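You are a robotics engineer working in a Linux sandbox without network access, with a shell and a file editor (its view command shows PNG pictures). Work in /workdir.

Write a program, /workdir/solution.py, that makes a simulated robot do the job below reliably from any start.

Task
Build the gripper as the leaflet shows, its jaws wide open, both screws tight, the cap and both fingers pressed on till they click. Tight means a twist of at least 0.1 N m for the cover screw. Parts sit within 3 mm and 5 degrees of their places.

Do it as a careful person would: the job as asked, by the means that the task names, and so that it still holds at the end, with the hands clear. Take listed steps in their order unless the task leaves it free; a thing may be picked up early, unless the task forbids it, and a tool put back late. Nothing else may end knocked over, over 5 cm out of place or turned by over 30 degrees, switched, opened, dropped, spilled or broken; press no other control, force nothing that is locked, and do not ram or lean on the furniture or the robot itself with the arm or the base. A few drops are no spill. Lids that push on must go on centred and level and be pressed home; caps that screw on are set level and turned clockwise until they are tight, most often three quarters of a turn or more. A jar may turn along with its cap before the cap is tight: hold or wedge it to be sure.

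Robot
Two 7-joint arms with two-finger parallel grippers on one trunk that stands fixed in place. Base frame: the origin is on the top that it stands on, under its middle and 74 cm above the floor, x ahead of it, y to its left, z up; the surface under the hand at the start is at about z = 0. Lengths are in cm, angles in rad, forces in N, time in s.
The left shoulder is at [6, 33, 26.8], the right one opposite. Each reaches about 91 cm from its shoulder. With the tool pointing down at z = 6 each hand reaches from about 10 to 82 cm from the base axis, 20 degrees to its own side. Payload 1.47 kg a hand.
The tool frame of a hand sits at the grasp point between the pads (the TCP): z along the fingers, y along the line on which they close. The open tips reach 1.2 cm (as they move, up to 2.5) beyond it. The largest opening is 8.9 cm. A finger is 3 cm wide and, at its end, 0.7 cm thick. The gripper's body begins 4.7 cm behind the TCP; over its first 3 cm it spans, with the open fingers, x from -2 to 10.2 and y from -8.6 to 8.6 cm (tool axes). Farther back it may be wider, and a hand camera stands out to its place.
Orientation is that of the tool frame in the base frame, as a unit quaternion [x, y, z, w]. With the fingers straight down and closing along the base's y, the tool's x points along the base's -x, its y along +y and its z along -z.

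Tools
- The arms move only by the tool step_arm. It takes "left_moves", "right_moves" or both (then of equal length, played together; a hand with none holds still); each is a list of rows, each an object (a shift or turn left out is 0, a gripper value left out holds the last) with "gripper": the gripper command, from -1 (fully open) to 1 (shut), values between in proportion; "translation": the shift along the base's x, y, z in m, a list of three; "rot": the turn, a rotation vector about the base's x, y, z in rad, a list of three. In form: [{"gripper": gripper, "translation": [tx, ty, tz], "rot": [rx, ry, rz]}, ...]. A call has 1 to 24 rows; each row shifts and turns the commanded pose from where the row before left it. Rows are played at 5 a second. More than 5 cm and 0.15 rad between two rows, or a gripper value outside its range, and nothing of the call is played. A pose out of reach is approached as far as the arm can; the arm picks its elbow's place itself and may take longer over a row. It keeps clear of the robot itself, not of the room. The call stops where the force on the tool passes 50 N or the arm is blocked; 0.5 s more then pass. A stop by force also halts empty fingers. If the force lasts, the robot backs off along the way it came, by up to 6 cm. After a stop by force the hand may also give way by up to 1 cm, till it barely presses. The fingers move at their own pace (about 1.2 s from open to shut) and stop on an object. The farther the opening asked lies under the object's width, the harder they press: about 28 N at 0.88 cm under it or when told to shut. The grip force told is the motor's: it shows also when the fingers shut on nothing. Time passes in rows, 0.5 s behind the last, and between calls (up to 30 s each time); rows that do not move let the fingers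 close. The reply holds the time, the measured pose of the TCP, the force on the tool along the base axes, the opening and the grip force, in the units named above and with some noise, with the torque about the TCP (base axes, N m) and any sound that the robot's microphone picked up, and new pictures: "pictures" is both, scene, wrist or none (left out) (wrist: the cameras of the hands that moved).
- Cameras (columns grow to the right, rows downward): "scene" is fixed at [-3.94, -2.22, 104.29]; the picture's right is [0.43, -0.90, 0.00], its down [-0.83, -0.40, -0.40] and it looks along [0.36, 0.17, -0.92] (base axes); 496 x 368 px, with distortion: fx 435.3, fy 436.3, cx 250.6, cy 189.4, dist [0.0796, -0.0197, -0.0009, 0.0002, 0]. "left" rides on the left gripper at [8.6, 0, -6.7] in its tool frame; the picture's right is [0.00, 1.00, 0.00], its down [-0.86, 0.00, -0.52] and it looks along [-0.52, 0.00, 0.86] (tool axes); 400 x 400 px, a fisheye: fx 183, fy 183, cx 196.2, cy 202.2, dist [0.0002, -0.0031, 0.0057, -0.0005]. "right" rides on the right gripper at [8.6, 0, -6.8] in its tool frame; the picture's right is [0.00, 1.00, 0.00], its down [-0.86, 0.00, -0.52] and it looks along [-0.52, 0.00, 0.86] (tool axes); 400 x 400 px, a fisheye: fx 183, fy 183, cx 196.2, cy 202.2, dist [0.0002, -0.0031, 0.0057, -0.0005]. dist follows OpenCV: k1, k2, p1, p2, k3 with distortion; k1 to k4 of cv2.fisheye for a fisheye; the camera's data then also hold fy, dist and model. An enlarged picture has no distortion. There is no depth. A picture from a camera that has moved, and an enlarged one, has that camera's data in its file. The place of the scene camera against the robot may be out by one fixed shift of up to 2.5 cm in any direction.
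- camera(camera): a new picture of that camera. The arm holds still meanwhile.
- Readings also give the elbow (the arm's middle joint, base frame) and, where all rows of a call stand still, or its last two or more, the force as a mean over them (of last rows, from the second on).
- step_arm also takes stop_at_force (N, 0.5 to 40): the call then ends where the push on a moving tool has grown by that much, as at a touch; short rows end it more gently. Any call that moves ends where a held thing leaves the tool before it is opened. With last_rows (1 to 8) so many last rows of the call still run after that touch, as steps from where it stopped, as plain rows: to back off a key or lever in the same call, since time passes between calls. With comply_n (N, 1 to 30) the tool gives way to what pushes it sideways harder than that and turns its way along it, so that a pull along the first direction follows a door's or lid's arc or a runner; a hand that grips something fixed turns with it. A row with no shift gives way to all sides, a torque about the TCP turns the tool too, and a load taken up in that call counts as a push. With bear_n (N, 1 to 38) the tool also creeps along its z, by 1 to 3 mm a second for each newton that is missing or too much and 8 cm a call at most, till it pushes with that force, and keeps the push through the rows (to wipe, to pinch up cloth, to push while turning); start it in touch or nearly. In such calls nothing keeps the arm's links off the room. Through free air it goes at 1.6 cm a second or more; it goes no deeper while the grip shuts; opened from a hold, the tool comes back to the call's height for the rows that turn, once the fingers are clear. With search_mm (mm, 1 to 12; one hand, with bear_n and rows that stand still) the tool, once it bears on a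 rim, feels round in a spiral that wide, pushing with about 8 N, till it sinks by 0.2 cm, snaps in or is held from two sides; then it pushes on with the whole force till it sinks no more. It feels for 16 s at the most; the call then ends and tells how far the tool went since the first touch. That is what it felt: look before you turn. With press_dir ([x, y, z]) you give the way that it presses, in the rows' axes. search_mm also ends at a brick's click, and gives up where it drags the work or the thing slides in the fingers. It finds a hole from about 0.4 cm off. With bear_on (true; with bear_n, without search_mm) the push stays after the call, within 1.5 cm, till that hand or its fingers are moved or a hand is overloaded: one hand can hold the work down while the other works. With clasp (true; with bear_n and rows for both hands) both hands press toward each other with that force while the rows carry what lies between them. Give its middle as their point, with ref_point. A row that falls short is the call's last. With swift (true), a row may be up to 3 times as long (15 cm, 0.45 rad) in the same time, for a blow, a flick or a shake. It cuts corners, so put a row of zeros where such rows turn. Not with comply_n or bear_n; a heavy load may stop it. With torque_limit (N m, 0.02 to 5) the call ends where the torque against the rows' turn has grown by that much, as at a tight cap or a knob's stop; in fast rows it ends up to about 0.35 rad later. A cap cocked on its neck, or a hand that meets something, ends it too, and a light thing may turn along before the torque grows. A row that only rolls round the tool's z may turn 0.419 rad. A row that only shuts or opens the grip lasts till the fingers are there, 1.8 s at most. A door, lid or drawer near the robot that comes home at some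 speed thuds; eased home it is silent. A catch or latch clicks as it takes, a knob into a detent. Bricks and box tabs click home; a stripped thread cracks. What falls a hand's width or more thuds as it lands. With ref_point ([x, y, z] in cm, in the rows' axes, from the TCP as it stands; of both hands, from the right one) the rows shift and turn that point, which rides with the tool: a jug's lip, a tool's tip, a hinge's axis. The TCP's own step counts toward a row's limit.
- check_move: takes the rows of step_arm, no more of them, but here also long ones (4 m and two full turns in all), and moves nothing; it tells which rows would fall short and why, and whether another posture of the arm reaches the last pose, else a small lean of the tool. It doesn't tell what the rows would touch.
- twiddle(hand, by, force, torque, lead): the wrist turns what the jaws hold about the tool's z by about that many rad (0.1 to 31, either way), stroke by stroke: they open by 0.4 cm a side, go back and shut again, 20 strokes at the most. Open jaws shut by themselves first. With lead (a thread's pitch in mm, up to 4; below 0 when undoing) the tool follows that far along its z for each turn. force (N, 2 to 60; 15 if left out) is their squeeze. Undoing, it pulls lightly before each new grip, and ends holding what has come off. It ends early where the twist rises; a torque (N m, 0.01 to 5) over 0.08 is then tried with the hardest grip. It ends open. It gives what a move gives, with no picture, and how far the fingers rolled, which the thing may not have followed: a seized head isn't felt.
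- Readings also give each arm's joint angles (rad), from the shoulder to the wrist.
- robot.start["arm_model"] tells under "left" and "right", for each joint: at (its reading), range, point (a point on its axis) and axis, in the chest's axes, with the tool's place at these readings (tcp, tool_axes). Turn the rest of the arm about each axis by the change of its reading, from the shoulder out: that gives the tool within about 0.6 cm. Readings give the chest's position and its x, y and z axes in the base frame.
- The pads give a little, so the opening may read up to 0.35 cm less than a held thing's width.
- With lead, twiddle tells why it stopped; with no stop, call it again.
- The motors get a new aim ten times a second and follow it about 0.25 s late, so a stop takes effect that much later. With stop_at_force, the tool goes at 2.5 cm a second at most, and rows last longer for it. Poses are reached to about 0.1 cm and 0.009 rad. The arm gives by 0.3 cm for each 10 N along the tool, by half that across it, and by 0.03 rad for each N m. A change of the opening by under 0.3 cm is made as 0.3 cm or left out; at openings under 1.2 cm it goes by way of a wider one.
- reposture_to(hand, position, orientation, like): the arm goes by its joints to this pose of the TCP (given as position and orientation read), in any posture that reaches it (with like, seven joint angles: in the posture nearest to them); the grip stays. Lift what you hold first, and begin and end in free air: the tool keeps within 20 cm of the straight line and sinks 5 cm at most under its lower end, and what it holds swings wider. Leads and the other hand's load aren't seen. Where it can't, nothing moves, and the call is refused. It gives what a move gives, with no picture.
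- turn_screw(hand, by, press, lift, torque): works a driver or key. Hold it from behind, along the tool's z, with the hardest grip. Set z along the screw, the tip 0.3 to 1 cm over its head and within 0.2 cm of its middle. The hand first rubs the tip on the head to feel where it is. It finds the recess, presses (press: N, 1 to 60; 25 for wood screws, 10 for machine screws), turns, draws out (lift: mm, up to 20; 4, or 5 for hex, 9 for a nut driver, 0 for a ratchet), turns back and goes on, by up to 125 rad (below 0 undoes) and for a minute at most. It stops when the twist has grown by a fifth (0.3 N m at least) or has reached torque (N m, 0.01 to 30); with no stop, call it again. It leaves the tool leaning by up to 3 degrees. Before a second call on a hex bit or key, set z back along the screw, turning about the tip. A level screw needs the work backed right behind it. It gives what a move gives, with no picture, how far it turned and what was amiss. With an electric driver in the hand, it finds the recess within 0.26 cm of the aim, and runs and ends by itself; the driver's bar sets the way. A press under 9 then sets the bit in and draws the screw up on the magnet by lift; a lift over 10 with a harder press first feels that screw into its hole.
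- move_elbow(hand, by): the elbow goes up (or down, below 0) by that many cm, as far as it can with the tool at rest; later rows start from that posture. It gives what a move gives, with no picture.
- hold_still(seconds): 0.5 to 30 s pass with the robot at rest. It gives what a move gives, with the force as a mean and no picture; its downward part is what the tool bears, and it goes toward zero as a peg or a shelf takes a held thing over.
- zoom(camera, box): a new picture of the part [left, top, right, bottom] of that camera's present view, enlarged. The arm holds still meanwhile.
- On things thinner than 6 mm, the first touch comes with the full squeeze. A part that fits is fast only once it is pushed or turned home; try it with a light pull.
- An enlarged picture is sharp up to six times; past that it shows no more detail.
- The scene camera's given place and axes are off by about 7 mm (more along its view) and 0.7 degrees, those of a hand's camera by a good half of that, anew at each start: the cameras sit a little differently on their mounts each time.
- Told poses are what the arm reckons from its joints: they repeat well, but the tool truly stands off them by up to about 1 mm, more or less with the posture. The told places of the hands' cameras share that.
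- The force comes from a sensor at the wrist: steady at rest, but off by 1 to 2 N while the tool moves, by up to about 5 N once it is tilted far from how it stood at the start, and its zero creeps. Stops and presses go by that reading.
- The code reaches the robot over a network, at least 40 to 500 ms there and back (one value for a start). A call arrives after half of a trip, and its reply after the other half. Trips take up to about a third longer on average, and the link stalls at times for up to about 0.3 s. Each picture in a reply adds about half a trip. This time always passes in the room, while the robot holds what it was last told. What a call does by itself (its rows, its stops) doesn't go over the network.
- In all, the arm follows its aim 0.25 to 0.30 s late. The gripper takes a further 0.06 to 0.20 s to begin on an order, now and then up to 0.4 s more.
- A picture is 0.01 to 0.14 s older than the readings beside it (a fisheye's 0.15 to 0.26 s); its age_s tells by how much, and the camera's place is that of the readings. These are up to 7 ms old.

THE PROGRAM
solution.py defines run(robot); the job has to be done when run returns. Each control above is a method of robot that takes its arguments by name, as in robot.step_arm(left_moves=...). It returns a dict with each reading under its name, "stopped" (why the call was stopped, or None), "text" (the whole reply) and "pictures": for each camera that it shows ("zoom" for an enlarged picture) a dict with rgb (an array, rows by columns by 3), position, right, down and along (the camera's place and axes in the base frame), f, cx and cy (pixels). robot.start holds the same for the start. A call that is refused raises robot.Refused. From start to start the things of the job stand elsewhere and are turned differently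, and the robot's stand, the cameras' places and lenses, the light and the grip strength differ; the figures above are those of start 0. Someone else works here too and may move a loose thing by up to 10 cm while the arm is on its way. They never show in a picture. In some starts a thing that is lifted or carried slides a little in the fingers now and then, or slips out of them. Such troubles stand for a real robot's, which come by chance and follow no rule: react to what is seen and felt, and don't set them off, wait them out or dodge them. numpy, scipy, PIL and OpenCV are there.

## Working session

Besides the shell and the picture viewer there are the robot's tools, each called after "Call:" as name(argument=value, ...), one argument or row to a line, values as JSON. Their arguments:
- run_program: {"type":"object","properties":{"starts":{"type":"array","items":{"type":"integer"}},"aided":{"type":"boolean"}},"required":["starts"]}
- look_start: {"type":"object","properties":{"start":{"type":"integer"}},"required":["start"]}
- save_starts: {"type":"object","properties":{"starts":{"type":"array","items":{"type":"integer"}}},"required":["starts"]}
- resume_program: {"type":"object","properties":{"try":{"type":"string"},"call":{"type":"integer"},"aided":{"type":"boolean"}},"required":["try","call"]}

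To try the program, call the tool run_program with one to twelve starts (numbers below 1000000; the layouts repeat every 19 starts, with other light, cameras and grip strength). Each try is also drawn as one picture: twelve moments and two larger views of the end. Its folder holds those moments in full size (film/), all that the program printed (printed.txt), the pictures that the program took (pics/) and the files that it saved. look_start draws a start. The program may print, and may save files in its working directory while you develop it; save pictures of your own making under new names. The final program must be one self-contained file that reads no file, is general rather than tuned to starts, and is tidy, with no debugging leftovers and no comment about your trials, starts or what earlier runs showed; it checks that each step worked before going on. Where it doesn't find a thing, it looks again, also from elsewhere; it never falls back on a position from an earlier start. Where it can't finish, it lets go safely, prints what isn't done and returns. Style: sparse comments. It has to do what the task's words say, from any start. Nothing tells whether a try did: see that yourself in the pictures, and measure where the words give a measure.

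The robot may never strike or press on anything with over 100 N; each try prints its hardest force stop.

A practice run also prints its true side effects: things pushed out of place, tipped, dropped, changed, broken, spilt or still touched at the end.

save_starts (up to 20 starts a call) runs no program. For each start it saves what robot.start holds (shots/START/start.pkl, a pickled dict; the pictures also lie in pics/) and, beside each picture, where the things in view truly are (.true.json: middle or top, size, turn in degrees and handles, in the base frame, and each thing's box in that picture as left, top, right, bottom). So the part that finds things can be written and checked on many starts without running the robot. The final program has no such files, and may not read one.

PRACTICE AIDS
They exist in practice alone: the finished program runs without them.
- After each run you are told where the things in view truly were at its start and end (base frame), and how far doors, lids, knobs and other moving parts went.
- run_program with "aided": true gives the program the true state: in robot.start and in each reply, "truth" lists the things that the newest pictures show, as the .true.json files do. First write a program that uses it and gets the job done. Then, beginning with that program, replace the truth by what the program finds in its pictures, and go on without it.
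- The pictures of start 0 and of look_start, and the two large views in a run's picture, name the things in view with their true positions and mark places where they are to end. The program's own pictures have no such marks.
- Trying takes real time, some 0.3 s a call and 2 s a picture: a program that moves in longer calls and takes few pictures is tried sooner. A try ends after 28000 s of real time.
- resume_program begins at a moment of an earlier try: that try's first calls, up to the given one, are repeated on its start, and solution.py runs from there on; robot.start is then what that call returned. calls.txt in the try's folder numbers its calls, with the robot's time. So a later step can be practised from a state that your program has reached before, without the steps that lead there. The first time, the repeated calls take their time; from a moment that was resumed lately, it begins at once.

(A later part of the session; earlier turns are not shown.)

```bash
cd /workdir && wc -l src/*.py && cat src/a_geom.py src/b_shape.py src/c_parts.py
```

```text
    88 src/a_geom.py
   108 src/b_shape.py
   142 src/c_parts.py
   311 src/d_vision.py
   398 src/e_motion.py
   507 src/f_scene.py
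   223 src/g_grasp.py
   288 src/h_handle.py
   383 src/i_job.py
    56 src/y_debug.py
  2504 total
"""Builds the leaflet's rack-and-pinion gripper with two arms. Lengths are in cm."""
import collections
import copy
import itertools

import cv2
import numpy as np
from numpy.linalg import inv, norm
from scipy.spatial import ConvexHull
from scipy.spatial.transform import Rotation

PI = np.pi
X, Y, Z = np.eye(3)
HANDS = ("left", "right")


class Failed(Exception):
    """A step that did not work."""


class Refusal(Failed):
    """A call that the robot would not play."""


def other(hand):
    return HANDS[hand == "left"]


# ---------------------------------------------------------------- poses

def pose(at=(0, 0, 0), rot=None):
    T = np.eye(4)
    T[:3, 3] = at
    if rot is not None:
        T[:3, :3] = rot
    return T


def shift(x=0.0, y=0.0, z=0.0):
    return pose((x, y, z))


def turn(axis, angle=1.0):
    return pose(rot=Rotation.from_rotvec(np.multiply(axis, angle)).as_matrix())


def carry(T, points):
    return np.asarray(points, float) @ T[:3, :3].T + T[:3, 3]


def unit(v):
    return v / (norm(v, axis=-1, keepdims=True) + 1e-12)


def gap_between(A, B):
    """Shift and rotation vector, in the outer frame, that take pose A to pose B."""
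    return np.r_[B[:3, 3] - A[:3, 3], Rotation.from_matrix(B[:3, :3] @ A[:3, :3].T).as_rotvec()]


def nudged(T, d):
    return pose(T[:3, 3] + d[:3], turn(d[3:])[:3, :3] @ T[:3, :3])


def heading(v):
    return np.arctan2(v[1], v[0])


def angle_between(a, b):
    return np.arccos(np.clip(unit(a) @ unit(b), -1, 1))


def wrap(angle, period=2 * PI):
    return (angle + period / 2) % period - period / 2


def swung(T, axis, to):
    """T, turned about its origin by the least angle that lays its own axis along 'to'."""
    now = T[:3, :3] @ axis
    hinge = np.cross(now, to)
    if norm(hinge) < 1e-6:
        hinge = np.cross(now, (0, 1, 0) if abs(now[1]) < 0.9 else (1, 0, 0))
    return nudged(T, np.r_[0, 0, 0, unit(hinge) * angle_between(now, to)])


def tool_down(yaw=0.0, pitch=0.0):
    """Fingers down; a positive pitch lifts the camera's side."""
    return turn(Z, yaw) @ turn(Y, PI + pitch)


# ---------------------------------------------------------------- shapes

def rect(x0, x1, y0, y1):
    return [(x0, y0), (x1, y0), (x1, y1), (x0, y1)]


def prism(outline, z0, z1, cut=False, edges="bst"):
    """'edges' names those that show: bottom, sides, top."""
    return dict(outline=np.array(outline, float), z=(z0, z1), cut=cut, edges=edges)


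def rod(r, z0, z1, at=(0, 0), cut=False, edges="bst"):
    """With two radii, a cone."""
    a, radii = np.arange(48) * PI / 24, np.broadcast_to(r, 2)
    return dict(prism(np.c_[np.cos(a), np.sin(a)] * radii.min() + at, z0, z1, cut, edges), r=radii, at=np.array(at, float))


class Shape:
    """A stack of prisms and rods, with sample points along its edges."""

    def __init__(self, solids, spacing, cell=0.01):
        self.solids, self.spacing, self.cell = solids, spacing, cell
        corners = np.vstack([np.c_[s["outline"], np.full(len(s["outline"]), z)]
                             for s in solids if not s["cut"] for z in s["z"]])
        self.hull = corners[ConvexHull(corners).vertices]
        self.levels = np.unique([s["z"] for s in solids])
        self.low, self.high = corners.min(0), corners.max(0)
        self.middle = (self.low + self.high) / 2
        self.radius = norm(self.hull - self.middle, axis=1).max()
        self.layers = self._raster()
        self.points, self.tangents = self._edges()
        self.sketches = {}

    def _raster(self):
        size = np.ceil((self.high - self.low)[:2] / self.cell).astype(int) + 3
        layers = np.zeros((len(self.levels) + 1, size[1], size[0]), np.uint8)
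        for layer, z in zip(layers[1:], (self.levels[1:] + self.levels[:-1]) / 2):
            for s in self.solids:
                if s["z"][0] < z < s["z"][1]:
                    pixels = np.round(((s["outline"] - self.low[:2]) / self.cell + 1) * 16).astype(np.int32)
                    cv2.fillPoly(layer, [pixels], int(not s["cut"]), shift=4)
            layer[:] = cv2.erode(layer, np.ones((3, 3), np.uint8))
        return layers

    def _along(self, a, b):
        n = max(1, int(norm(b - a) / self.spacing + 0.37))
        return a + (b - a) * ((np.arange(n) + 0.5) / n)[:, None], np.tile(unit(b - a), (n, 1))

    def _edges(self):
        runs = []
        for s in self.solids:
            for z, name, r in zip(s["z"], "bt", s.get("r", (0, 0))):
                if name not in s["edges"]:
                    continue
                if r:
                    a = np.linspace(0, 2 * PI, max(12, int(2 * PI * r / self.spacing)), endpoint=False)
                    out = np.c_[np.cos(a), np.sin(a), 0 * a]
                    runs.append((out * r + np.r_[s["at"], z], np.cross(Z, out)))
                else:
                    ring = np.c_[s["outline"], np.full(len(s["outline"]), z)]
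                    runs += [self._along(a, b) for a, b in zip(ring, np.roll(ring, -1, 0))]
            if "s" in s["edges"] and "r" not in s:
                runs += [self._along(np.r_[c, s["z"][0]], np.r_[c, s["z"][1]]) for c in s["outline"]]
        return tuple(np.vstack(part) for part in zip(*runs))

    def edges_from(self, eye):
        """The edge points that this eye sees, with their tangents."""
        runs = [(self.points, self.tangents)]
        for s in self.solids:
            if "r" in s and "s" in s["edges"] and not s["cut"]:
                (r0, r1), (z0, z1), away = s["r"], s["z"], eye[:2] - s["at"]
                cosine = (r0 + (r1 - r0) * (eye[2] - z0) / (z1 - z0)) / (norm(away) + 1e-9)
                for a in heading(away) + np.arccos(cosine) * np.array(SIDES) if abs(cosine) < 1 else ():
                    out = np.array([np.cos(a), np.sin(a)])
                    runs.append(self._along(np.r_[s["at"] + r0 * out, z0], np.r_[s["at"] + r1 * out, z1]))
        points, tangents = (np.vstack(part) for part in zip(*runs))
        seen = ~self.hides(points, eye) & (np.abs((tangents * unit(points - eye)).sum(1)) < 0.95)
        return points[seen], tangents[seen]

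    def sketch(self, eye):
        """A few of the edge points seen from about that way, and the length of edge that each stands for."""
        key = tuple(np.round(unit(eye - self.middle) * 5))
        if key not in self.sketches:
            points, tangents = self.edges_from(self.middle + unit(np.array(key)) * 40)
            shown = np.sqrt(1 - (tangents @ unit(np.array(key))) ** 2).cumsum()
            picked = np.searchsorted(shown, (np.arange(70) + 0.5) * shown[-1] / 70)
            self.sketches[key] = points[picked], tangents[picked], shown[-1] * self.spacing / 70
        return self.sketches[key]

    def inside(self, points):
        cells = ((points[..., :2] - self.low[:2]) / self.cell + 1.5).astype(np.int32)
        return self.layers[np.searchsorted(self.levels, points[..., 2]),
                           cells[..., 1].clip(0, self.layers.shape[1] - 1),
                           cells[..., 0].clip(0, self.layers.shape[2] - 1)] > 0

    def hides(self, points, eye, samples=40):
        """Which points this shape hides from the eye, all in its own frame."""
        way = unit(eye - points) + 1e-9
        a, b = (self.low - points) / way, (self.high - points) / way
        near = np.maximum(np.minimum(a, b).max(1), 5 * self.cell)
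        far = np.minimum(np.maximum(a, b).min(1), norm(eye - points, axis=1))
        hit = far > near
        if hit.any():
            t = near[hit, None] + (far - near)[hit, None] * np.linspace(0.02, 1, samples) ** 1.5
            hit[hit] = self.inside(points[hit, None] + way[hit, None] * t[..., None]).any(1)
        return hit


# ---------------------------------------------------------------- the things

BOARD_TOP, FLOOR, RIM, LID = 0.9, 4.98, 6.0, 6.8   # heights: a board; the body's pocket, rim and cover
POST, HOLE = 4.34, 6.0                             # how far out the open jaws' posts and the screws stand
SIDES = (-1, 1)


def body_solids():
    solids = [rod(4.75, 0, 1.0, edges="t"), rod(2.3, 1.0, 3.7, edges=""), prism(rect(-6.8, 6.8, -2.9, 2.9), 3.7, RIM),
              prism(rect(-5.24, 5.24, -2.455, 2.455), FLOOR, RIM, cut=True, edges="t"),
              rod(0.3, FLOOR, 8.7, edges="st"), rod(0.2, 8.7, 8.8, edges="t")]
    for s in SIDES:
        solids += [rod(0.335, FLOOR, RIM, (s * HOLE, 0), cut=True, edges="t"),
                   rod(0.25, RIM, 6.62, (s * 6.0, s * 1.9), edges="st"), rod(0.15, 6.62, 6.72, (s * 6.0, s * 1.9), edges="t")]
    return solids


def cover_solids():
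    solids = [prism(rect(-6.8, 6.8, -2.9, 2.9), 0, 0.8), rod(0.925, 0, 0.8, cut=True)]
    for s in SIDES:
        solids += [prism(rect(s * 2.69, s * 4.975, -0.57, 0.57), 0, 0.8, cut=True),
                   rod(0.335, 0, 0.8, (s * HOLE, 0), cut=True), rod(0.275, 0, 0.8, (s * 6.0, s * 1.9), cut=True)]
    return solids


def slide_solids():
    teeth = [(x + dx, y) for x in 1.61 + 0.785 * np.arange(5, -1, -1)
             for dx, y in ((0.275, -1.55), (0.083, -1.02), (-0.083, -1.02), (-0.275, -1.55))]
    outline = [(-0.8, -2.35), (5.9, -2.35), (5.9, -1.55), *teeth, (0.8, -1.55), (0.8, 2.35), (-0.8, 2.35)]
    bulk = [prism(rect(-0.8, 0.8, -2.35, 2.35), 0, 0.98, edges=""), prism(rect(0.8, 5.9, -2.35, -1.02), 0, 0.98, edges="")]
    return [prism(outline, 0, 0.98), prism(rect(-0.5, 0.5, -0.5, 0.5), 0.98, 3.3),
            prism(rect(-0.42, 0.42, -0.42, 0.42), 3.3, 3.4, edges="t")], bulk


def pinion_solids():
    tooth = np.array([(0.915, -0.154), (1.22, -0.168), (1.47, -0.06), (1.47, 0.06), (1.22, 0.168), (0.915, 0.154)])
    outline = np.vstack([tooth @ turn(Z, PI / 2 + k * PI / 5)[:2, :2].T for k in range(10)])
    return [prism(outline, 0, 0.95), rod(0.6, 0.95, 2.6), rod(0.35, 0, 2.6, cut=True)], [rod(1.47, 0, 0.95)]


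def driver_solids(edged):
    profile = [(0, 0.07), (0.2, 0.19), (0.5, 0.27), (1.45, 0.29), (10.25, 0.29), (10.26, 0.8), (10.38, 1.08), (10.6, 1.25),
               (11, 1.33), (12.3, 1.23), (12.9, 1.25), (13.5, 1.37), (14.3, 1.5), (15.4, 1.58), (19.3, 1.6), (20, 1.45),
               (20.5, 1.1), (20.8, 0.5)]
    return [rod((r0, r1), z0, z1, edges="" if z0 > edged else "bs" if z0 in (0, 1.45, 10.26, 12.9, 19.3) else "s")
            for (z0, r0), (z1, r1) in zip(profile, profile[1:])]


def board_solids(fitted):
    solids = [prism(rect(-12, 12, -13, 13), 0, BOARD_TOP, edges="t"), prism(rect(-4.5, 4.5, -12.9, -11.85), 0, BOARD_TOP, edges="t")]
    if fitted:
        solids += [rod(0.7, BOARD_TOP, 1.9, (8.5, y), edges="t") for y in (-2.5, -8)]
        solids += [prism(rect(-10, 10, y - 0.2, y + 0.2), BOARD_TOP, 1.2, edges="t") for y in (5.5, 9.5)]
    return solids


class Kind:
    """A sort of thing: its shape, its symmetry about z, and which of its directions are down when it is laid or has fallen."""

    def __init__(self, name, count, colour, solids, spacing, downs, period=2 * PI, cell=0.01, flips=(), falls=()):
        solids, bulk = solids if isinstance(solids, tuple) else (solids, solids[:1])
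        self.name, self.count, self.colour, self.period = name, count, colour, period
        self.shape, self.bulk = Shape(solids, spacing, cell), bulk + solids[1:]
        self.held = self.shape
        self.downs, self.flips = unit(np.array(downs, float)), [np.eye(4), *flips]
        self.rests = unit(np.array([*downs, *falls], float))

    def lying(self, down, yaw=0.0):
        """The pose on the table, with the middle over the origin."""
        T = turn(Z, yaw) @ swung(np.eye(4), down, -Z)
        return shift(*-carry(T, self.shape.middle)[:2], -carry(T, self.shape.hull)[:, 2].min()) @ T

    def poses(self, step, downs=None):
        found = []
        for down in self.downs if downs is None else downs:
            period = self.period if abs(down[2]) > 0.999 else 2 * PI
            first = self.lying(down)
            found += [turn(Z, yaw) @ first for yaw in np.linspace(0, period, max(1, round(period / step)), endpoint=False)]
        return found

    def any_poses(self, step):
        downs = [(np.sin(tilt) * np.cos(a), np.sin(tilt) * np.sin(a), -np.cos(tilt))
                 for tilt in np.linspace(0, PI, round(PI / step) + 1)
                 for a in np.linspace(0, self.period, max(1, round(self.period * np.sin(tilt) / step)), endpoint=False)]
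        return self.poses(step, np.array(downs))

    def settled(self, T):
        """T made exact, if it is close to a way in which the thing lies on the flat; else None."""
        for down, U in itertools.product(self.downs, self.twins(T)):
            if angle_between(U[:3, :3] @ down, -Z) < 0.08:
                return swung(U @ pose(self.shape.middle), down, -Z) @ pose(-self.shape.middle)
        return None

    def twins(self, T):
        """The poses that look like T; a round thing's first has its x downward."""
        if self.period:
            return [T @ turn(Z, a) @ flip for a in np.arange(0, 2 * PI - 0.01, self.period) for flip in self.flips]
        return [T @ turn(Z, heading(-T[2]) + a) for a in np.arange(24) * PI / 12]

    def twin(self, T, near):
        """Of the poses that look like T, the one most like 'near'."""
        T = max((T @ flip for flip in self.flips), key=lambda U: U[:3, 2] @ near[:3, 2])
        R = T[:3, :3].T @ near[:3, :3]
        angle = np.arctan2(R[1, 0] - R[0, 1], R[0, 0] + R[1, 1])
        return T @ turn(Z, angle - wrap(angle, self.period) if self.period else angle)


# Colours: hue and its spread in degrees, then the ranges of saturation and brightness.
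RED, YELLOW, BLUE = (0, 18, 0.45, 1, 25, 255), (44, 18, 0.62, 1, 35, 255), (220, 25, 0.5, 1, 30, 255)
DARK, PALE, GREY = (0, 180, 0, 0.5, 0, 95), (0, 180, 0, 0.33, 55, 255), (0, 180, 0, 0.36, 20, 255)
ANY = (0, 180, 0, 1, 0, 255)

BODY = Kind("body", 1, DARK, body_solids(), 0.15, [-Z], PI, 0.02)
COVER = Kind("cover", 1, BLUE, cover_solids(), 0.15, [-Z], PI, 0.02, falls=[Z])
SLIDE = Kind("slide", 2, PALE, slide_solids(), 0.1, [-Z],
             falls=[(0, -0.78, 0.62), (0.46, 0.66, 0.59), -X, (0.58, 0.82, 0), -Y, (0.4, 0, 0.92)])
PINION = Kind("pinion", 1, YELLOW, pinion_solids(), 0.1, [-Z], PI / 5, falls=[(0.89, 0, 0.45), X, Z])
SCREW = Kind("screw", 2, GREY, [rod(0.2, 0, 0.12, edges="b"), rod(0.287, 0.12, 1.19, edges="s"), rod(0.545, 1.19, 1.52),
                          rod(0.43, 1.52, 1.6, edges="t")], 0.05, [(1, 0, -0.24), Z], 0)
BUSH = Kind("bush", 1, DARK, [rod(0.89, 0, 0.75), rod(1.2, 0.75, 1.55), rod(0.68, 0, 1.55, cut=True)], 0.1, [-Z, Z, X], 0,
            falls=[(0.93, 0, -0.38)])
CAP = Kind("cap", 1, YELLOW, [rod(1.1, 0, 0.94), rod(1.1, 0.94, 1.31, edges="st"), rod(0.95, 1.31, 1.45, edges="t"),
                      rod(0.33, 0, 0.9, cut=True, edges="b")], 0.1, [-Z, Z, X], 0)
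FINGER = Kind("finger", 2, PALE, [
    prism(rect(-1, 1, -1, 1), 0, 1.42), prism(rect(-1, 1, -1, 1), 1.42, 2.41, edges="st"),
    prism(rect(-0.57, 0.57, -0.57, 0.57), 0, 1.42, cut=True, edges="b"),
    prism([(-0.4, -0.9), (1, -0.9), (1, -0.37), (0.366, -0.65), (0.366, 0.65), (1, 0.37), (1, 0.9), (-0.4, 0.9)], 2.41, 4.56)],
    0.1, [-X, X, -Y, Y, -Z])
PAD = Kind("pad", 2, RED, [prism([(0.77, -1.1), (0.77, 1.1), (0, 1.1), (0, 0.32), (-0.635, 0.6), (-0.635, -0.6), (0, -0.32),
                             (0, -1.1)], 0, 3.1)], 0.1, [-Z, X, -X], flips=[shift(z=3.1) @ turn(X, PI)],
           falls=[(-0.62, 0.79, 0), Y])
DRIVER = Kind("screwdriver", 1, ANY, driver_solids(21), 0.15, [(1, 0, -0.05)], 0, 0.02)
DRIVER.held = Shape(driver_solids(10.3), 0.08, 0.02)   # the handle is not round: only the shaft tells the pose well
BOARD = Kind("jaw board", 1, GREY, board_solids(False), 0.5, [-Z], cell=0.1)
TRAY = Kind("cover board", 1, GREY, board_solids(True), 0.5, [-Z], cell=0.1)
LEAFLET = Kind("leaflet", 1, ANY, [prism(rect(-21, 21, 0, 30.5), -0.3, 0, edges="t")], 0.6, [(0, -0.87, -0.5)], cell=0.1)

PALM = Shape([prism(rect(-2.2, 2.2, -9, 9), -12, -4.4)], 5, 0.2)
JAW = Shape([prism(rect(-1.58, 1.58, -0.04, 0.75), -4, 0.06), prism(rect(-0.85, 0.85, 0, 1.3), -4, -0.75),
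             prism(rect(-1.4, 1.4, -0.1, 2.2), -7.5, -3.7), prism(rect(-1.0, 1.0, 0, 5), -7.5, -4.6)], 5, 0.02)
```

```bash
cd /workdir && cat src/e_motion.py src/g_grasp.py
```

```text
# ---------------------------------------------------------------- kinematics and clearance

WIDEST = 8.9
NO_LOAD = np.zeros((0, 4))


def tip_reach(gap):
    """How far the fingertips stand out beyond the TCP."""
    return np.sqrt(25 - (gap - 2.1) ** 2 / 4) - 2.48


def jaw_balls(gap):
    """The two jaws as balls (x, y, z, radius) in the tool frame."""
    tip, half, balls = tip_reach(gap), gap / 2, []
    for s in (-1, 1):
        balls += [(x, s * (half + 0.33), tip - z, 0.33)
                  for x in (-1.2, -0.6, 0, 0.6, 1.2) for z in (0.33, 0.9, 1.6, 2.5, 3.5)]
        balls += [(x, s * (half + y), tip - 0.1, 0.1) for x in (-1.42, 1.42) for y in (0.1, 0.55)]
        balls += [(x, s * (half + 0.9), tip - z, 0.32) for x in (-0.45, 0.45) for z in (1.15, 2, 3)]
        balls += [(x, s * (half + 0.8), tip - z, 0.8) for x in (-0.6, 0.6) for z in (4.6, 5.8)]
        balls += [(0, s * (half + 2.3), tip - 5.8, 1.0), (0, s * (4.2 + 0.39 * gap), tip - 6.8, 1.1)]
    return np.array(balls)


PALM_BALLS = np.array(
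    [(0, y, -6.7, 2.1) for y in (-3.3, 0, 3.3)] + [(0, y, -9.7, 3.0) for y in (-2.4, 2.4)]
    + [(8.5, 0, -7.5, 2.0), (5.5, 0, -9.5, 1.2), (-4.2, 0, -8.5, 2.0), (-4.2, 0, -10.8, 2.0)]
    + [(0, 0, -z, 4.5) for z in (13.5, 17, 21, 25)])


def hand_balls(gap):
    return np.vstack([jaw_balls(gap), PALM_BALLS])


def hand_screens(tool, gap):
    return [(PALM, tool)] + [(JAW, tool @ turn(Z, a) @ shift(0, gap / 2, tip_reach(gap))) for a in (0, PI)]


def hand_blocks(tool, gap):
    found = blocks_of([prism(rect(-6.3, 10.6, -2.5, 2.5), -13, -5.3), rod(4.6, -30, -11)], tool)
    return found + [b for shape, T in hand_screens(tool, gap) for b in blocks_of(shape.solids, T)]


def placed(poses, balls):
    """The balls at each of the poses."""
    centres = balls[:, :3] @ poses[:, :3, :3].transpose(0, 2, 1) + poses[:, None, :3, 3]
    return np.concatenate([centres, np.broadcast_to(balls[:, 3:], centres.shape[:2] + (1,))], 2)


def dots(points, radius=0.0):
    """Each point as a set of one ball."""
    return np.c_[points, np.full(len(points), radius)][:, None]


def block(x0, x1, y0, y1, z0, z1):
    low, high = np.array([x0, y0, z0], float), np.array([x1, y1, z1], float)
    return pose((low + high) / 2), (high - low) / 2, False


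def blocks_of(solids, T):
    """Solids as obstacles: pose, half sizes, whether round."""
    blocks = []
    for s in solids:
        if not s["cut"]:
            low, high = np.r_[s["outline"].min(0), s["z"][0]], np.r_[s["outline"].max(0), s["z"][1]]
            blocks.append((T @ pose((low + high) / 2), (high - low) / 2, "r" in s))
    return blocks


def distances(balls, blocks):
    """For each set of balls, its least distance from the blocks (4 cm at most)."""
    least = np.full(len(balls), 4.0)
    low = (balls[..., :3] - balls[..., 3:]).reshape(-1, 3).min(0) - 4
    high = (balls[..., :3] + balls[..., 3:]).reshape(-1, 3).max(0) + 4
    for T, half, is_round in blocks:
        extent = np.abs(T[:3, :3]) @ half
        if (T[:3, 3] + extent < low).any() or (T[:3, 3] - extent > high).any():
            continue
        p = np.abs((balls[..., :3] - T[:3, 3]) @ T[:3, :3])
        d = np.stack([np.hypot(p[..., 0], p[..., 1]) - half[0], p[..., 2] - half[2]], -1) if is_round else p - half
        distance = np.sqrt((np.maximum(d, 0) ** 2).sum(-1)) + np.minimum(d.max(-1), 0)
        least = np.minimum(least, (distance - balls[..., 3]).min(-1))
    return least


def clearance(balls, blocks):
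    """The same, with the table as a further block."""
    return np.minimum((balls[..., 2] - balls[..., 3]).min(-1), distances(balls, blocks))


class Arm:
    def __init__(self, model, chest):
        self.zero, self.limits = np.array(model["at"]), np.array(model["range"]) + (0.05, -0.05)
        self.points, self.axes = np.array(model["point"]) + chest, unit(np.array(model["axis"]))
        self.tcp = pose(np.add(model["tcp"], chest), Rotation.from_matrix(np.transpose(model["tool_axes"])).as_matrix())
        self.foot, self.roll_sense = self.points[0] * (1, 1, 0), np.sign(self.axes[6] @ self.tcp[:3, 2])
        shoulder, top, elbow, wrist = self.points[[0, 2, 3, 4]]
        bend = wrist + self.axes[4] * ((elbow - wrist) @ self.axes[4])
        self.link_balls = {
            2: [(*c, 7.5) for c in np.linspace(shoulder, top, 5)[2:]] + [(*(elbow + k * self.axes[3]), 6) for k in (-5, 5)],
            4: [(*c, 5.5) for c in np.linspace(bend, wrist, 7)] + [(*(wrist + k * self.axes[5]), 5) for k in (-4.5, 4.5)]}

    def frames(self, q):
        """For each posture, how each link has moved from the model's posture."""
        angles = np.atleast_2d(q) - self.zero
        steps = np.tile(np.eye(4), angles.shape + (1, 1))
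        steps[..., :3, :3] = Rotation.from_rotvec((angles[..., None] * self.axes).reshape(-1, 3)).as_matrix().reshape(-1, 7, 3, 3)
        steps[..., :3, 3] = self.points - np.einsum("njab,jb->nja", steps[..., :3, :3], self.points)
        for j in range(1, 7):
            steps[:, j] = steps[:, j - 1] @ steps[:, j]
        return steps

    def tool(self, q):
        return self.frames(q)[:, 6] @ self.tcp

    def balls(self, q):
        frames = self.frames(q)
        return np.concatenate([placed(frames[:, j], np.array(b)) for j, b in self.link_balls.items()], 1)

    def solve(self, goals, q, rounds=40, relax=0.1):
        """Postures for the tool poses, found from the seeds q, and which of them arrive."""
        q = np.array(q, float)
        for k in range(rounds + 1):
            frames = self.frames(q)
            T = frames[:, 6] @ self.tcp
            error = np.c_[(goals[..., :3, 3] - T[:, :3, 3]) / 30,
                          Rotation.from_matrix(goals[..., :3, :3] @ T[:, :3, :3].transpose(0, 2, 1)).as_rotvec()]
            if k == rounds:
                return q, norm(error, axis=1) < 0.003
            axes = np.einsum("njab,jb->nja", frames[..., :3, :3], self.axes)
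            points = np.einsum("njab,jb->nja", frames[..., :3, :3], self.points) + frames[..., :3, 3]
            J = np.concatenate([np.cross(axes, T[:, None, :3, 3] - points) / 30, axes], 2).transpose(0, 2, 1)
            ease = -relax * self.strain(q, slope=True).clip(-2, 2) * (k < rounds - 8)
            wanted = error - np.einsum("nij,nj->ni", J, ease)
            pull = np.linalg.solve(J @ J.transpose(0, 2, 1) + 0.002 * np.eye(6), wanted[..., None])[..., 0]
            step = ease + np.einsum("nij,ni->nj", J, pull)
            q = (q + step / np.maximum(1, np.abs(step).max(1, keepdims=True) / 0.5)).clip(*self.limits.T)

    def strain(self, q, slope=False):
        """How awkward a posture is: a twisted upper arm, joints near their stops."""
        over = q - q.clip(self.limits[:, 0] + 0.35, self.limits[:, 1] - 0.35)
        twist = np.array([0, 0, 0.5, 0, 0.05, 0, 0])
        return 2 * twist * q + 12 * over if slope else (twist * q ** 2 + 6 * over ** 2).sum(-1)

    def stretch(self, tools):
        """Roughly how far the wrist would be outside its easy reach."""
        out = norm(tools[..., :3, 3] - 24.7 * tools[..., :3, 2] - self.points[0], axis=-1)
        return np.maximum(0, np.maximum(out - 66, 25 - out))

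    def seeds(self, goal, now):
        swing = heading(goal[:3, 3] - self.foot) * self.axes[0, 2]
        rough = [(swing, 0, 0, 2.0, a, b, c) for a, b in ((0, 1.2), (-1.5, 1.2), (1.5, 1.2), (0, -0.6), (-2.6, 0.8), (2.6, 0.8))
                 for c in (-2.1, 0, 2.1)]
        return np.vstack([now, rough]).clip(*self.limits.T)


COLUMN = Shape([rod(6.4, 0, 1.3), rod(4.9, 1.3, 15), rod(6.8, 15, 34)], 5, 0.2)
STAND = Shape([rod(5.6, 0, 10), prism(rect(-9, 6.5, -3.2, 3.2), 9, 13), rod(3.5, 13, 100, (-2, 0))], 5, 0.2)
ROBOT = [(COLUMN, shift(6, -33)), (COLUMN, shift(6, 33)), (STAND, np.eye(4))]
BERTH = [rod(6.5, 0, 1.4), rod(7.3, 1.4, 3), rod(8.1, 3, 9), rod(7.5, 9, 34)]   # what the robot keeps free round a column
COLUMNS = [b for _, T in ROBOT[:2] for b in blocks_of(BERTH, T)]
TRUNK = blocks_of(STAND.solids, np.eye(4))


class Rig:
    """The robot, with the aims last given to it."""

    def __init__(self, robot):
        self.robot, self.state = robot, dict(robot.start)
        chest = np.array(self.state["chest position"])
        self.arms = {h: Arm(robot.start["arm_model"][h], chest) for h in HANDS}
        self.aim = {h: self.tool(h) for h in HANDS}
        self.mount = {h: np.eye(4) for h in HANDS}
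        self.lens = {h: inv(self.tool(h)) @ View(robot.start["pictures"][h], self.mount[h]).told for h in HANDS}
        self.load, self.parked = {h: NO_LOAD for h in HANDS}, {h: self.joints(h) for h in HANDS}
        self.random, self.heard, self.barred = np.random.default_rng(0), "", []

    def call(self, name, **arguments):
        try:
            reply = getattr(self.robot, name)(**arguments)
        except self.robot.Refused as refusal:
            raise Refusal(refusal) from None
        self.state.update(reply)
        self.heard += reply.get("heard") or ""
        called(name, arguments, reply)
        if "left the tool" in (reply["stopped"] or ""):
            self.aim = {h: self.tool(h) for h in HANDS}
            raise Failed("a thing left the jaws")
        return reply

    def tool(self, hand):
        return pose(self.state[hand + "_position"], Rotation.from_quat(self.state[hand + "_orientation"]).as_matrix())

    def joints(self, hand):
        return np.array(self.state[hand + "_joint angles"])

    def gap(self, hand):
        return self.state[hand + "_finger_gap"]

    def force(self, hand):
        return np.array(self.state[hand + "_wrist_force"])

    def torque(self, hand):
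        return self.state[hand + "_torque"][2]

    def eye(self, hand):
        """The camera's pose in the tool frame."""
        return self.lens[hand] @ self.mount[hand]

    # ---- straight moves

    def line(self, hand, goal, step=4.0, **options):
        """Moves straight to the goal in rows of 'step' cm; returns why it stopped, if it did."""
        start = self.aim[hand]
        whole = gap_between(start, goal)
        n = int(max(1, np.ceil(norm(whole[:3]) / step), np.ceil(norm(whole[3:]) / np.clip(0.1 * step, 0.02, 0.13))))
        marks = np.round(np.outer(np.arange(n + 1) / n, whole * (0.01, 0.01, 0.01, 1, 1, 1)), 4)
        rows = [{"translation": d[:3].tolist(), "rot": d[3:].tolist()} for d in np.round(np.diff(marks, axis=0), 4)]
        for k in range(0, n, 24):
            stopped = self.call("step_arm", **{hand + "_moves": rows[k:k + 24]}, **options)["stopped"]
            if stopped:
                self.aim[hand] = self.tool(hand)
                if "row's line" in stopped:
                    way = unit(whole[:3])
                    self.aim[hand][:3, 3] = start[:3, 3] + way * ((self.tool(hand) - start)[:3, 3] @ way)
                    self.aim[hand][:3, :3] = (start if norm(whole[3:]) < 0.01 else self.tool(hand))[:3, :3]
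                return stopped
        self.aim[hand] = nudged(start, marks[-1] * (100, 100, 100, 1, 1, 1))
        short = gap_between(self.tool(hand), self.aim[hand])
        if norm(short[:3]) > 1.0 or norm(short[3:]) > 0.08:
            self.aim[hand] = self.tool(hand)
            return "fell short"
        return None

    def feel_in(self, hand, force):
        """Bears down and feels round for the way in."""
        reply = self.call("step_arm", **{hand + "_moves": [{}] * 3}, bear_n=force, search_mm=2, press_dir=[0, 0, -1])
        self.aim[hand] = self.tool(hand)
        return reply

    def twist(self, hand, point, angle, press, torque):
        """Turns clockwise about the vertical through the point while bearing down; tells whether the torque ended it."""
        before = self.tool(hand)
        reply = self.call("step_arm", **{hand + "_moves": [{"rot": [0, 0, -angle / 24]}] * 24}, bear_n=press, press_dir=[0, 0, -1],
                          torque_limit=torque, ref_point=(point - self.tool(hand)[:3, 3]).tolist())
        trace("  twist", wrap(heading(before[:3, 0]) - heading(self.tool(hand)[:3, 0])), "dz", (self.tool(hand) - before)[2, 3], self.force(hand), np.array(self.state[hand + "_torque"]), "q7", self.joints(hand)[6], self.gap(hand))
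        self.aim[hand] = self.tool(hand)
        return "torque" in (reply["stopped"] or "")

    def jaws(self, hand, gap):
        """Opens or shuts to this gap; 0 is the hardest grip."""
        self.call("step_arm", **{hand + "_moves": [{"gripper": float(np.clip(1 - 2 * gap / WIDEST, -1, 1))}]})

    def rest(self, hand, rows=2):
        """Waits, and takes the pose reached for the aim; after a press the two may have drifted apart."""
        self.call("step_arm", **{hand + "_moves": [{}] * rows})
        self.aim[hand] = self.tool(hand)

    # ---- planned moves

    def room(self, hand, q, blocks, gap=None, alone=False):
        """Clearance of arm, hand and load in each posture, from the blocks and from the robot itself.

        With 'alone', the other arm is taken to be parked."""
        arm, second = self.arms[hand], other(hand)
        own = np.vstack([hand_balls(self.gap(hand) if gap is None else gap), self.load[hand]])
        hands, links = placed(arm.tool(q), own), arm.balls(q)
        least = np.minimum(clearance(hands, blocks + COLUMNS + TRUNK), clearance(links, blocks + TRUNK))
        least = np.minimum(least, clearance(links[:, 7:], COLUMNS))
        stout = hands[:, own[:, 3] > 0.9]
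        theirs = self.arms[second].balls(self.parked[second] if alone else self.joints(second))
        theirs[:, :5, 3] += 3
        theirs[:, 0] = *self.arms[second].points[0], 15   # the robot keeps this far from a shoulder
        if not alone:
            theirs = np.concatenate([theirs, placed(self.tool(second)[None], np.vstack([PALM_BALLS, self.load[second]]))], 1)
        for a, b in ((stout, links[:, :5]), (np.concatenate([stout, links], 1), theirs)):
            apart = norm(a[:, :, None, :3] - b[:, None, :, :3], axis=-1) - a[:, :, None, 3] - b[:, None, :, 3]
            least = np.minimum(least, apart.min((1, 2)))
        return least

    def postures(self, hand, poses, blocks, gap=None, margin=0.0, alone=False):
        """Postures for the first pose from which the others follow in straight moves, easiest first, with costs."""
        arm, now = self.arms[hand], self.joints(hand)
        q, good = arm.solve(poses[0], arm.seeds(poses[0], now))
        q = q[good]
        if not len(q):
            return []
        q = q[np.unique(np.round(q / 0.4), axis=0, return_index=True)[1]]
        good, cost, after = self.room(hand, q, blocks, gap, alone) > margin, arm.strain(q), q
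        for T in poses[1:]:
            before = after
            after, arrives = arm.solve(T, before, 12)
            good &= arrives & (np.abs(after - before).max(1) < 1.2) & (self.room(hand, after, [], gap, alone) > -0.5)
            good &= clearance(arm.balls(after), blocks) > 0
            cost = np.maximum(cost, arm.strain(after))
        cost = cost + 0.12 * norm(q - now, axis=1) + 0.6 * (np.abs(after[:, 5]) < 0.2)
< truncated lines 298-375 >
...ocks, gap)[:4])

    # ---- pictures

    def snap(self, hand, point, half):
        """An enlarged picture from the hand's camera, of what lies within 'half' cm of the point."""
        fisheye = self.robot.start["pictures"][hand]
        p = carry(inv(self.tool(hand) @ self.eye(hand)), point)
        centre = np.array([fisheye["cx"], fisheye["cy"]]) + fisheye["f"] * unit(p[:2]) * angle_between(p, Z)
        size = np.clip(fisheye["f"] * np.arctan(half / norm(p)), 33, 110)
        centre = centre.clip(size, np.array(fisheye["rgb"].shape[1::-1]) - size)
        box = np.round(np.r_[centre - size, centre + size]).astype(int).tolist()
        view = View(self.call("zoom", camera=hand, box=box)["pictures"]["zoom"], self.mount[hand])
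        view.screens = ROBOT + [screen for h in HANDS for screen in hand_screens(self.tool(h), self.gap(h))]
        keep(view, self, hand)
        return view

    def viewpoint(self, hand, point, distance, yaw, lean, above=0.14):
        """The tool pose whose camera sees the point, clear of the jaws, leaning so far from the vertical."""
        eye = self.eye(hand)
        sight = eye[:3, :3] @ turn(X, above)[:3, 2]
        T = tool_down(yaw, angle_between(sight, Z) - lean)
        return pose(point - carry(T, eye[:3, 3] + sight * distance), T[:3, :3])


# ---------------------------------------------------------------- choosing grasps

# Where each kind can be pinched: the middle, the line on which the jaws close, the width, how poor a hold it is.
PINCHES = {
    SLIDE: [((0, 0, 2.6), X, 1.0, 0), ((0, 0, 2.6), Y, 1.0, 0), ((0, 0, 0.5), Y, 4.7, 3), ((0, 1.6, 0.5), X, 1.6, 3),
            ((4.2, -1.8, 0.49), Z, 0.98, 3)],
    PINION: [((0, 0, 2.1), Y, 1.2, 0), ((0, 0, 0.5), X, 2.84, 3)],
    COVER: [((x, 0, z), Y, 5.8, abs(x) / 4 + 0.45 - z) for x in (0, 4, -4) for z in (0.45, 0.35)],
    SCREW: [((0, 0, 1.36), Y, 1.09, 0), ((0, 0, 0.35), Y, 0.574, 1)],
    BUSH: [((0, 0, 1.22), Y, 2.4, 0), ((0, 0, 0.2), Y, 1.78, 1)],
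    CAP: [((0, 0, 0.9), Y, 2.2, 0), ((0, 0, 0.2), Y, 2.2, 1)],
    FINGER: [((0, 0, 1.6), Y, 2.0, 0), ((0.5, 0, 1.6), Y, 2.0, 0.3), ((0, 0, 1.6), X, 2.0, 0.2), ((0.3, 0, 3.6), Y, 1.8, 0.5)],
    PAD: [((0.385, 0, 2.3), Y, 2.2, 0), ((0.385, 0, 1.55), Y, 2.2, 0.2), ((0.07, 0, 2.6), X, 1.405, 0.5),
          ((0.25, 0, 1.55), Z, 3.1, 3)],
    DRIVER: [((0, 0, 14.4), Y, 3.18, 0), ((0, 0, 17.4), Y, 3.18, 1)],
}
LAST_RESORTS = {
    SLIDE: [((4.2, -1.75, 0.5), Y, 1.3, 1)],
    PINION: [((0, 0, 0.5), (np.cos(a), np.sin(a), 0), 2.9, 3) for a in np.arange(1, 4) * PI / 20] + [((0, 0, 1.3), Z, 2.6, 3)],
    SCREW: [((0, 0, 0.8), Z, 1.6, 3)],
    FINGER: [((0.3, 0, 2.3), Z, 4.56, 3)],
}


def opening(width):
    return max(2.0, width + 1.1)


def way_out(tool):
    """The steepest way up that slips a thing out from between the open jaws."""
    return unit(Z - tool[:3, 1] * tool[2, 1])


def way_clear(tool, way, balls, blocks):
    """The way from there that strays least from the given one and meets nothing."""
    ways = [unit(way - k * tool[:3, 2]) for k in (0, 0.5, 1.5, 20)]
    paths = [placed(np.array([backed(tool, w, by) for by in np.linspace(0, 6, 13)]), balls) for w in ways]
    rooms = [np.minimum(clearance(path, blocks), distances(path, COLUMNS + TRUNK) - np.linspace(0, 1, 13)) for path in paths]
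    return ways[np.argmax([min(room.min() - min(room[0], 0.1), -0.05) for room in rooms])]


def backed(tool, way, by):
    return shift(*way * by) @ tool


class Grasps:
    """All ways to pinch a kind of thing, as tool poses in its frame. Those of one 'stance' differ by a shift alone.

    For 'tight' quarters the jaws open less, may brush what is near, and take slighter holds too."""

    def __init__(self, kind, tight):
        rows, pitches, heft = [], np.arange(24 if kind.period else 13) * PI / 12, max(1, kind.shape.radius / 2.5)
        pinches = PINCHES[kind] + LAST_RESORTS.get(kind, []) * tight
        for stance, ((middle, axis, width, poor), pitch, flip) in enumerate(itertools.product(pinches, pitches, (0, PI))):
            T = pose(middle) @ swung(np.eye(4), Y, axis) @ turn(Y, pitch) @ turn(Z, flip)
            rows += [(T @ shift(off, 0, depth - tip_reach(width)), width, stance, poor + 0.4 * off ** 2 + heft * (1.15 - depth) ** 2)
                     for off in (-1.1, -0.6, 0, 0.6, 1.1) for depth in (0.3, 0.5, 0.7, 1.1) + (0.1,) * tight]
            rows += [(T @ shift(off, 0, 0.28 - tip_reach(width)), width, stance, poor + 3 * heft) for off in (-1.33, 1.33)]
        self.tight, (self.poses, self.widths, self.stances, self.costs) = tight, map(np.array, zip(*rows))
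        for width in np.unique(self.widths):
            some = np.flatnonzero(self.widths == width)
            room = distances(placed(self.poses[some], hand_balls(width + 0.3)), blocks_of(kind.bulk, np.eye(4)))
            self.costs[some[room < 0.09]] = np.inf

    def opening(self, width):
        return max(1.3, width + 0.5) if self.tight else opening(width)

    def costs_at(self, poses, blocks, among, aloft=False):
        """How awkward each grasp is with the thing at each of the poses; infinite where the hand has no room."""
        costs, spare = np.full((len(poses), len(self.poses)), np.inf), -0.08 if self.tight else 0.1
        for width in np.unique(self.widths):
            balls = np.vstack([hand_balls(self.opening(width)), jaw_balls(width)])
            balls[balls[:, 3] > 0.9, 3] += 0.5
            for row, T in zip(costs, poses):
                some = np.flatnonzero(among & (self.widths == width))
                tools = T @ self.poses[some]
                if not aloft:
                    above = (tools[:, 2, :3] @ balls[:, :3].T - balls[:, 3]).min(1) + tools[:, 2, 3]
                    good = (above > spare) & (tools[:, 2, 2] < 0.1) & (np.abs(tools[:, 2, 1]) < 0.7)
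                    some, tools = some[good], tools[good]
                if len(some):
                    room = (distances if aloft else clearance)(placed(tools, balls), blocks)
                    row[some] = np.where(room > spare, 2.5 * np.maximum(0, 0.45 - room) + 20 * np.maximum(0, 0.1 - room), np.inf)
                    if not aloft:
                        row[some] += 0.7 * np.arccos(np.clip(-tools[:, 2, 2], -1, 1)) ** 2
                        row[some] += 0.4 * (4 - distances(placed(tools, PALM_BALLS), COLUMNS))
        return costs


Plan = collections.namedtuple("Plan", "cost hand index grasp width gap poses")


class Planner:
    def __init__(self, rig, scene, tried, tight=False):
        self.rig, self.scene, self.tried, self.tight, self.cache = rig, scene, tried, tight, {}

    def grasps(self, kind):
        if kind not in self.cache:
            self.cache[kind] = Grasps(kind, self.tight)
        return self.cache[kind]

    def end(self, thing, poses, among=True):
        """The poses of a thing at one end of its way, with the costs of all grasps there."""
        grasps = self.grasps(thing.kind)
        blocks = self.scene.blocks([thing]) + COLUMNS + TRUNK
        sunk = self.scene.floor_at(carry(poses[0], thing.kind.shape.middle)) - carry(poses[0], thing.kind.shape.hull)[:, 2].min()
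        lifted = shift(z=sunk * (0 < sunk < 0.3)) @ poses
        return np.array(poses), grasps.costs_at(lifted, blocks, np.isfinite(grasps.costs) & among)

    def easiest(self, hand, thing, ends, extra=0.0):
        """The best plan for this hand to hold the thing alike at all the ends, or None."""
        grasps, arm, blocks = self.grasps(thing.kind), self.rig.arms[hand], self.scene.blocks([thing])
        for plan in self.tried:
            alike = (grasps.poses[:, :3, :3] * plan.grasp[:3, :3]).sum((1, 2))
            extra = extra + (0.15 + 0.6 * np.exp(3 * (alike - 3))) * (plan.hand == hand)
        stretches = [arm.stretch(poses[:, None] @ grasps.poses) for poses, _ in ends]
        costs = [np.where(s < 6, c + 0.3 * s, np.inf) for (_, c), s in zip(ends, stretches)]
        known = [np.full((len(c), grasps.stances.max() + 1), np.nan) for c in costs]
        for _ in range(60):
            totals = [c + np.nan_to_num(k, nan=0.5, posinf=np.inf)[:, grasps.stances] for c, k in zip(costs, known)]
            total = grasps.costs + extra + sum(t.min(0) for t in totals)
            g = total.argmin()
            if np.isinf(total[g]):
                break
            chosen, stance = [t[:, g].argmin() for t in totals], grasps.stances[g]
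            unknown = [(k[i], poses[i] @ grasps.poses[g]) for k, i, (poses, _) in zip(known, chosen, ends) if np.isnan(k[i, stance])]
            gap = grasps.opening(grasps.widths[g])
            if not unknown:
                return Plan(total[g], hand, g, grasps.poses[g], grasps.widths[g], gap, [poses[i] for i, (poses, _) in zip(chosen, ends)])
            row, tool = unknown[0]
            way = way_clear(tool, way_out(tool), hand_balls(gap), blocks)
            found = self.rig.postures(hand, [backed(tool, way, 6), tool], blocks, gap, alone=True)
            row[stance] = 0.6 * found[0][0] if found else np.inf
        return None

    def direct(self, thing, start, goals, among=True):
        """The best plan to take the thing and bring it to one of the goals in the same grasp, or None."""
        ends, best = [start, self.end(thing, goals, among & np.isfinite(start[1]).any(0))], None
        for hand in sorted(HANDS, key=lambda h: h != thing.seen_by):
            plan = self.easiest(hand, thing, ends, 0.8 * (hand != thing.seen_by))
            best = plan if plan and (best is None or plan.cost < best.cost) else best
        return best

    def staging(self, thing, start, goal):
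        """A plan to lay the thing down in the open, in a way that is nearer to being fit for the goal."""
        kind, grasps = thing.kind, self.grasps(thing.kind)
        usable = [np.isfinite(grasps.costs_at(kind.twins(kind.lying(down)), [], np.isfinite(grasps.costs))).any(0) for down in kind.downs]
        wanted, order = np.isfinite(goal[1]).any(0), []
        for _ in kind.downs:
            order += [i for i, some in enumerate(usable) if i not in order and (some & wanted).any()]
            wanted = np.any([wanted] + [usable[i] for i in order], axis=0)
        for i in order or [0]:
            places = self.scene.free_places(kind, kind.lying(kind.downs[i]))
            if kind.period:
                ends = [self.end(thing, kind.twins(T), np.isfinite(goal[1]).any(0)) for T in places]
                places = [T for T, end in zip(places, ends) if any(self.easiest(h, thing, [end, goal]) for h in HANDS)] or places
            for rise in (0.08, 1.0, 2.2):
                plan = self.direct(thing, start, [shift(z=rise) @ U for T in places for U in kind.twins(T)[::1 if kind.period else 12]])
                if plan:
                    return plan, "down"
        return None

    def aside(self, thing):
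        """A plan to lay the thing down in the open just as it is, or None."""
        start = self.end(thing, thing.kind.twins(thing.T))
        places = self.scene.free_places(thing.kind, shift(*-thing.middle[:2], -thing.lowest) @ thing.T)[::2]
        for rise in (0.1, 1.0, 2.2):
            plan = self.direct(thing, start, [shift(z=rise) @ U for T in places for U in thing.kind.twins(T)])
            if plan:
                return plan
        return None

    def beside(self, thing, held, width, goal):
        """The thing's turns about itself, and for each the costs of the grasps next to a hand that holds it so."""
        rolls = np.array(thing.kind.twins(np.eye(4))[::1 if thing.kind.period else 6])
        blocks = hand_blocks(held, width) + hand_blocks(held, opening(width))
        grasps = self.grasps(thing.kind)
        alike = np.abs((rolls[:, None] @ grasps.poses)[..., :3, 1] @ held[:3, 1])   # across, the jaws meet the handle's flats
        return rolls, 2 * grasps.costs_at(rolls, blocks, np.isfinite(goal[1]).any(0), aloft=True) + 2 * alike * (thing.kind is DRIVER)

    def receive(self, hand, thing, rolls, costs, goal):
        """The plan for this hand to take the thing over and bring it to the goal, and the turn it refers to; or None."""
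        plan = self.easiest(hand, thing, [goal], costs.min(0))
        return plan and (plan, rolls[costs[:, plan.index].argmin()])

    def relay(self, thing, start, goal):
        """Plans for one hand to take the thing and for the other to take it over, or None."""
        grasps, best = self.grasps(thing.kind), None
        first = grasps.costs + start[1].min(0)
        pairs = [(g, *self.beside(thing, grasps.poses[g], grasps.widths[g], goal)) for g in np.argsort(first)[:150] if np.isfinite(first[g])]
        totals = np.array([first[g] + (costs.min(0) + grasps.costs + goal[1].min(0)).min() for g, _, costs in pairs])
        for i, hand in itertools.product(np.argsort(totals)[:10], HANDS):
            if np.isfinite(totals[i]) and (best is None or totals[i] < best[0] - 1.2):
                g, rolls, costs = pairs[i]
                plan = self.easiest(hand, thing, [start], np.where(np.arange(len(first)) == g, 0.8 * (hand != thing.seen_by), np.inf))
                passed = plan and self.receive(other(hand), thing, rolls, costs, goal)
                if passed and (best is None or plan.cost + passed[0].cost < best[0]):
                    best = plan.cost + passed[0].cost, plan, passed
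        return best and best[1:]

    def meeting(self, giver, held, taken, gap):
        """A pose in the air for a thing, at which both grasps can be had, or None."""
        rig, blocks, taker = self.rig, self.scene.blocks(), other(giver)
        places = rig.random.uniform((26, -14, 14), (min(42, self.scene.one(LEAFLET).T[0, 3] - 14), 14, 31), (2000, 3))
        poses = np.array([pose(p, R) for p, R in zip(places, Rotation.random(len(places), 1).as_matrix())])
        poses = poses @ pose(-(held + taken)[:3, 3] / 2)
        ease = -0.02 * places[:, 2] - 0.04 * np.maximum(0, 14 - norm((places - self.scene.one(BODY).middle)[:, :2], axis=1))
        for hand, grasp in ((giver, held), (taker, taken)):
            tools, arm = poses @ grasp, rig.arms[hand]
            ease += (tools[:, :3, 2] * unit(unit(places - arm.points[0]) - 0.7 * Z)).sum(1) - arm.stretch(tools)
            ease -= 10 * (clearance(placed(tools, np.vstack([PALM_BALLS, (0, 0, 0, 7)])), blocks) < 3.9)
        found = []
        for T in poses[np.argsort(-ease)[:30]]:
            first = rig.postures(giver, [T @ held, T @ held @ shift(z=-7)], blocks, margin=2, alone=True)
            second = first and rig.postures(taker, [T @ taken @ shift(z=-7), T @ taken], blocks, gap, 2, alone=True)
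            if second:
                a, b = rig.arms[giver].balls(first[0][1])[0], rig.arms[taker].balls(second[0][1])[0]
                if (norm(a[:, None, :3] - b[:, :3], axis=-1) - a[:, None, 3] - b[:, 3]).min() > 10:
                    found.append((first[0][0] + second[0][0], T))
            if len(found) > 4:
                break
        return min(found, key=lambda f: f[0])[1] if found else None
```

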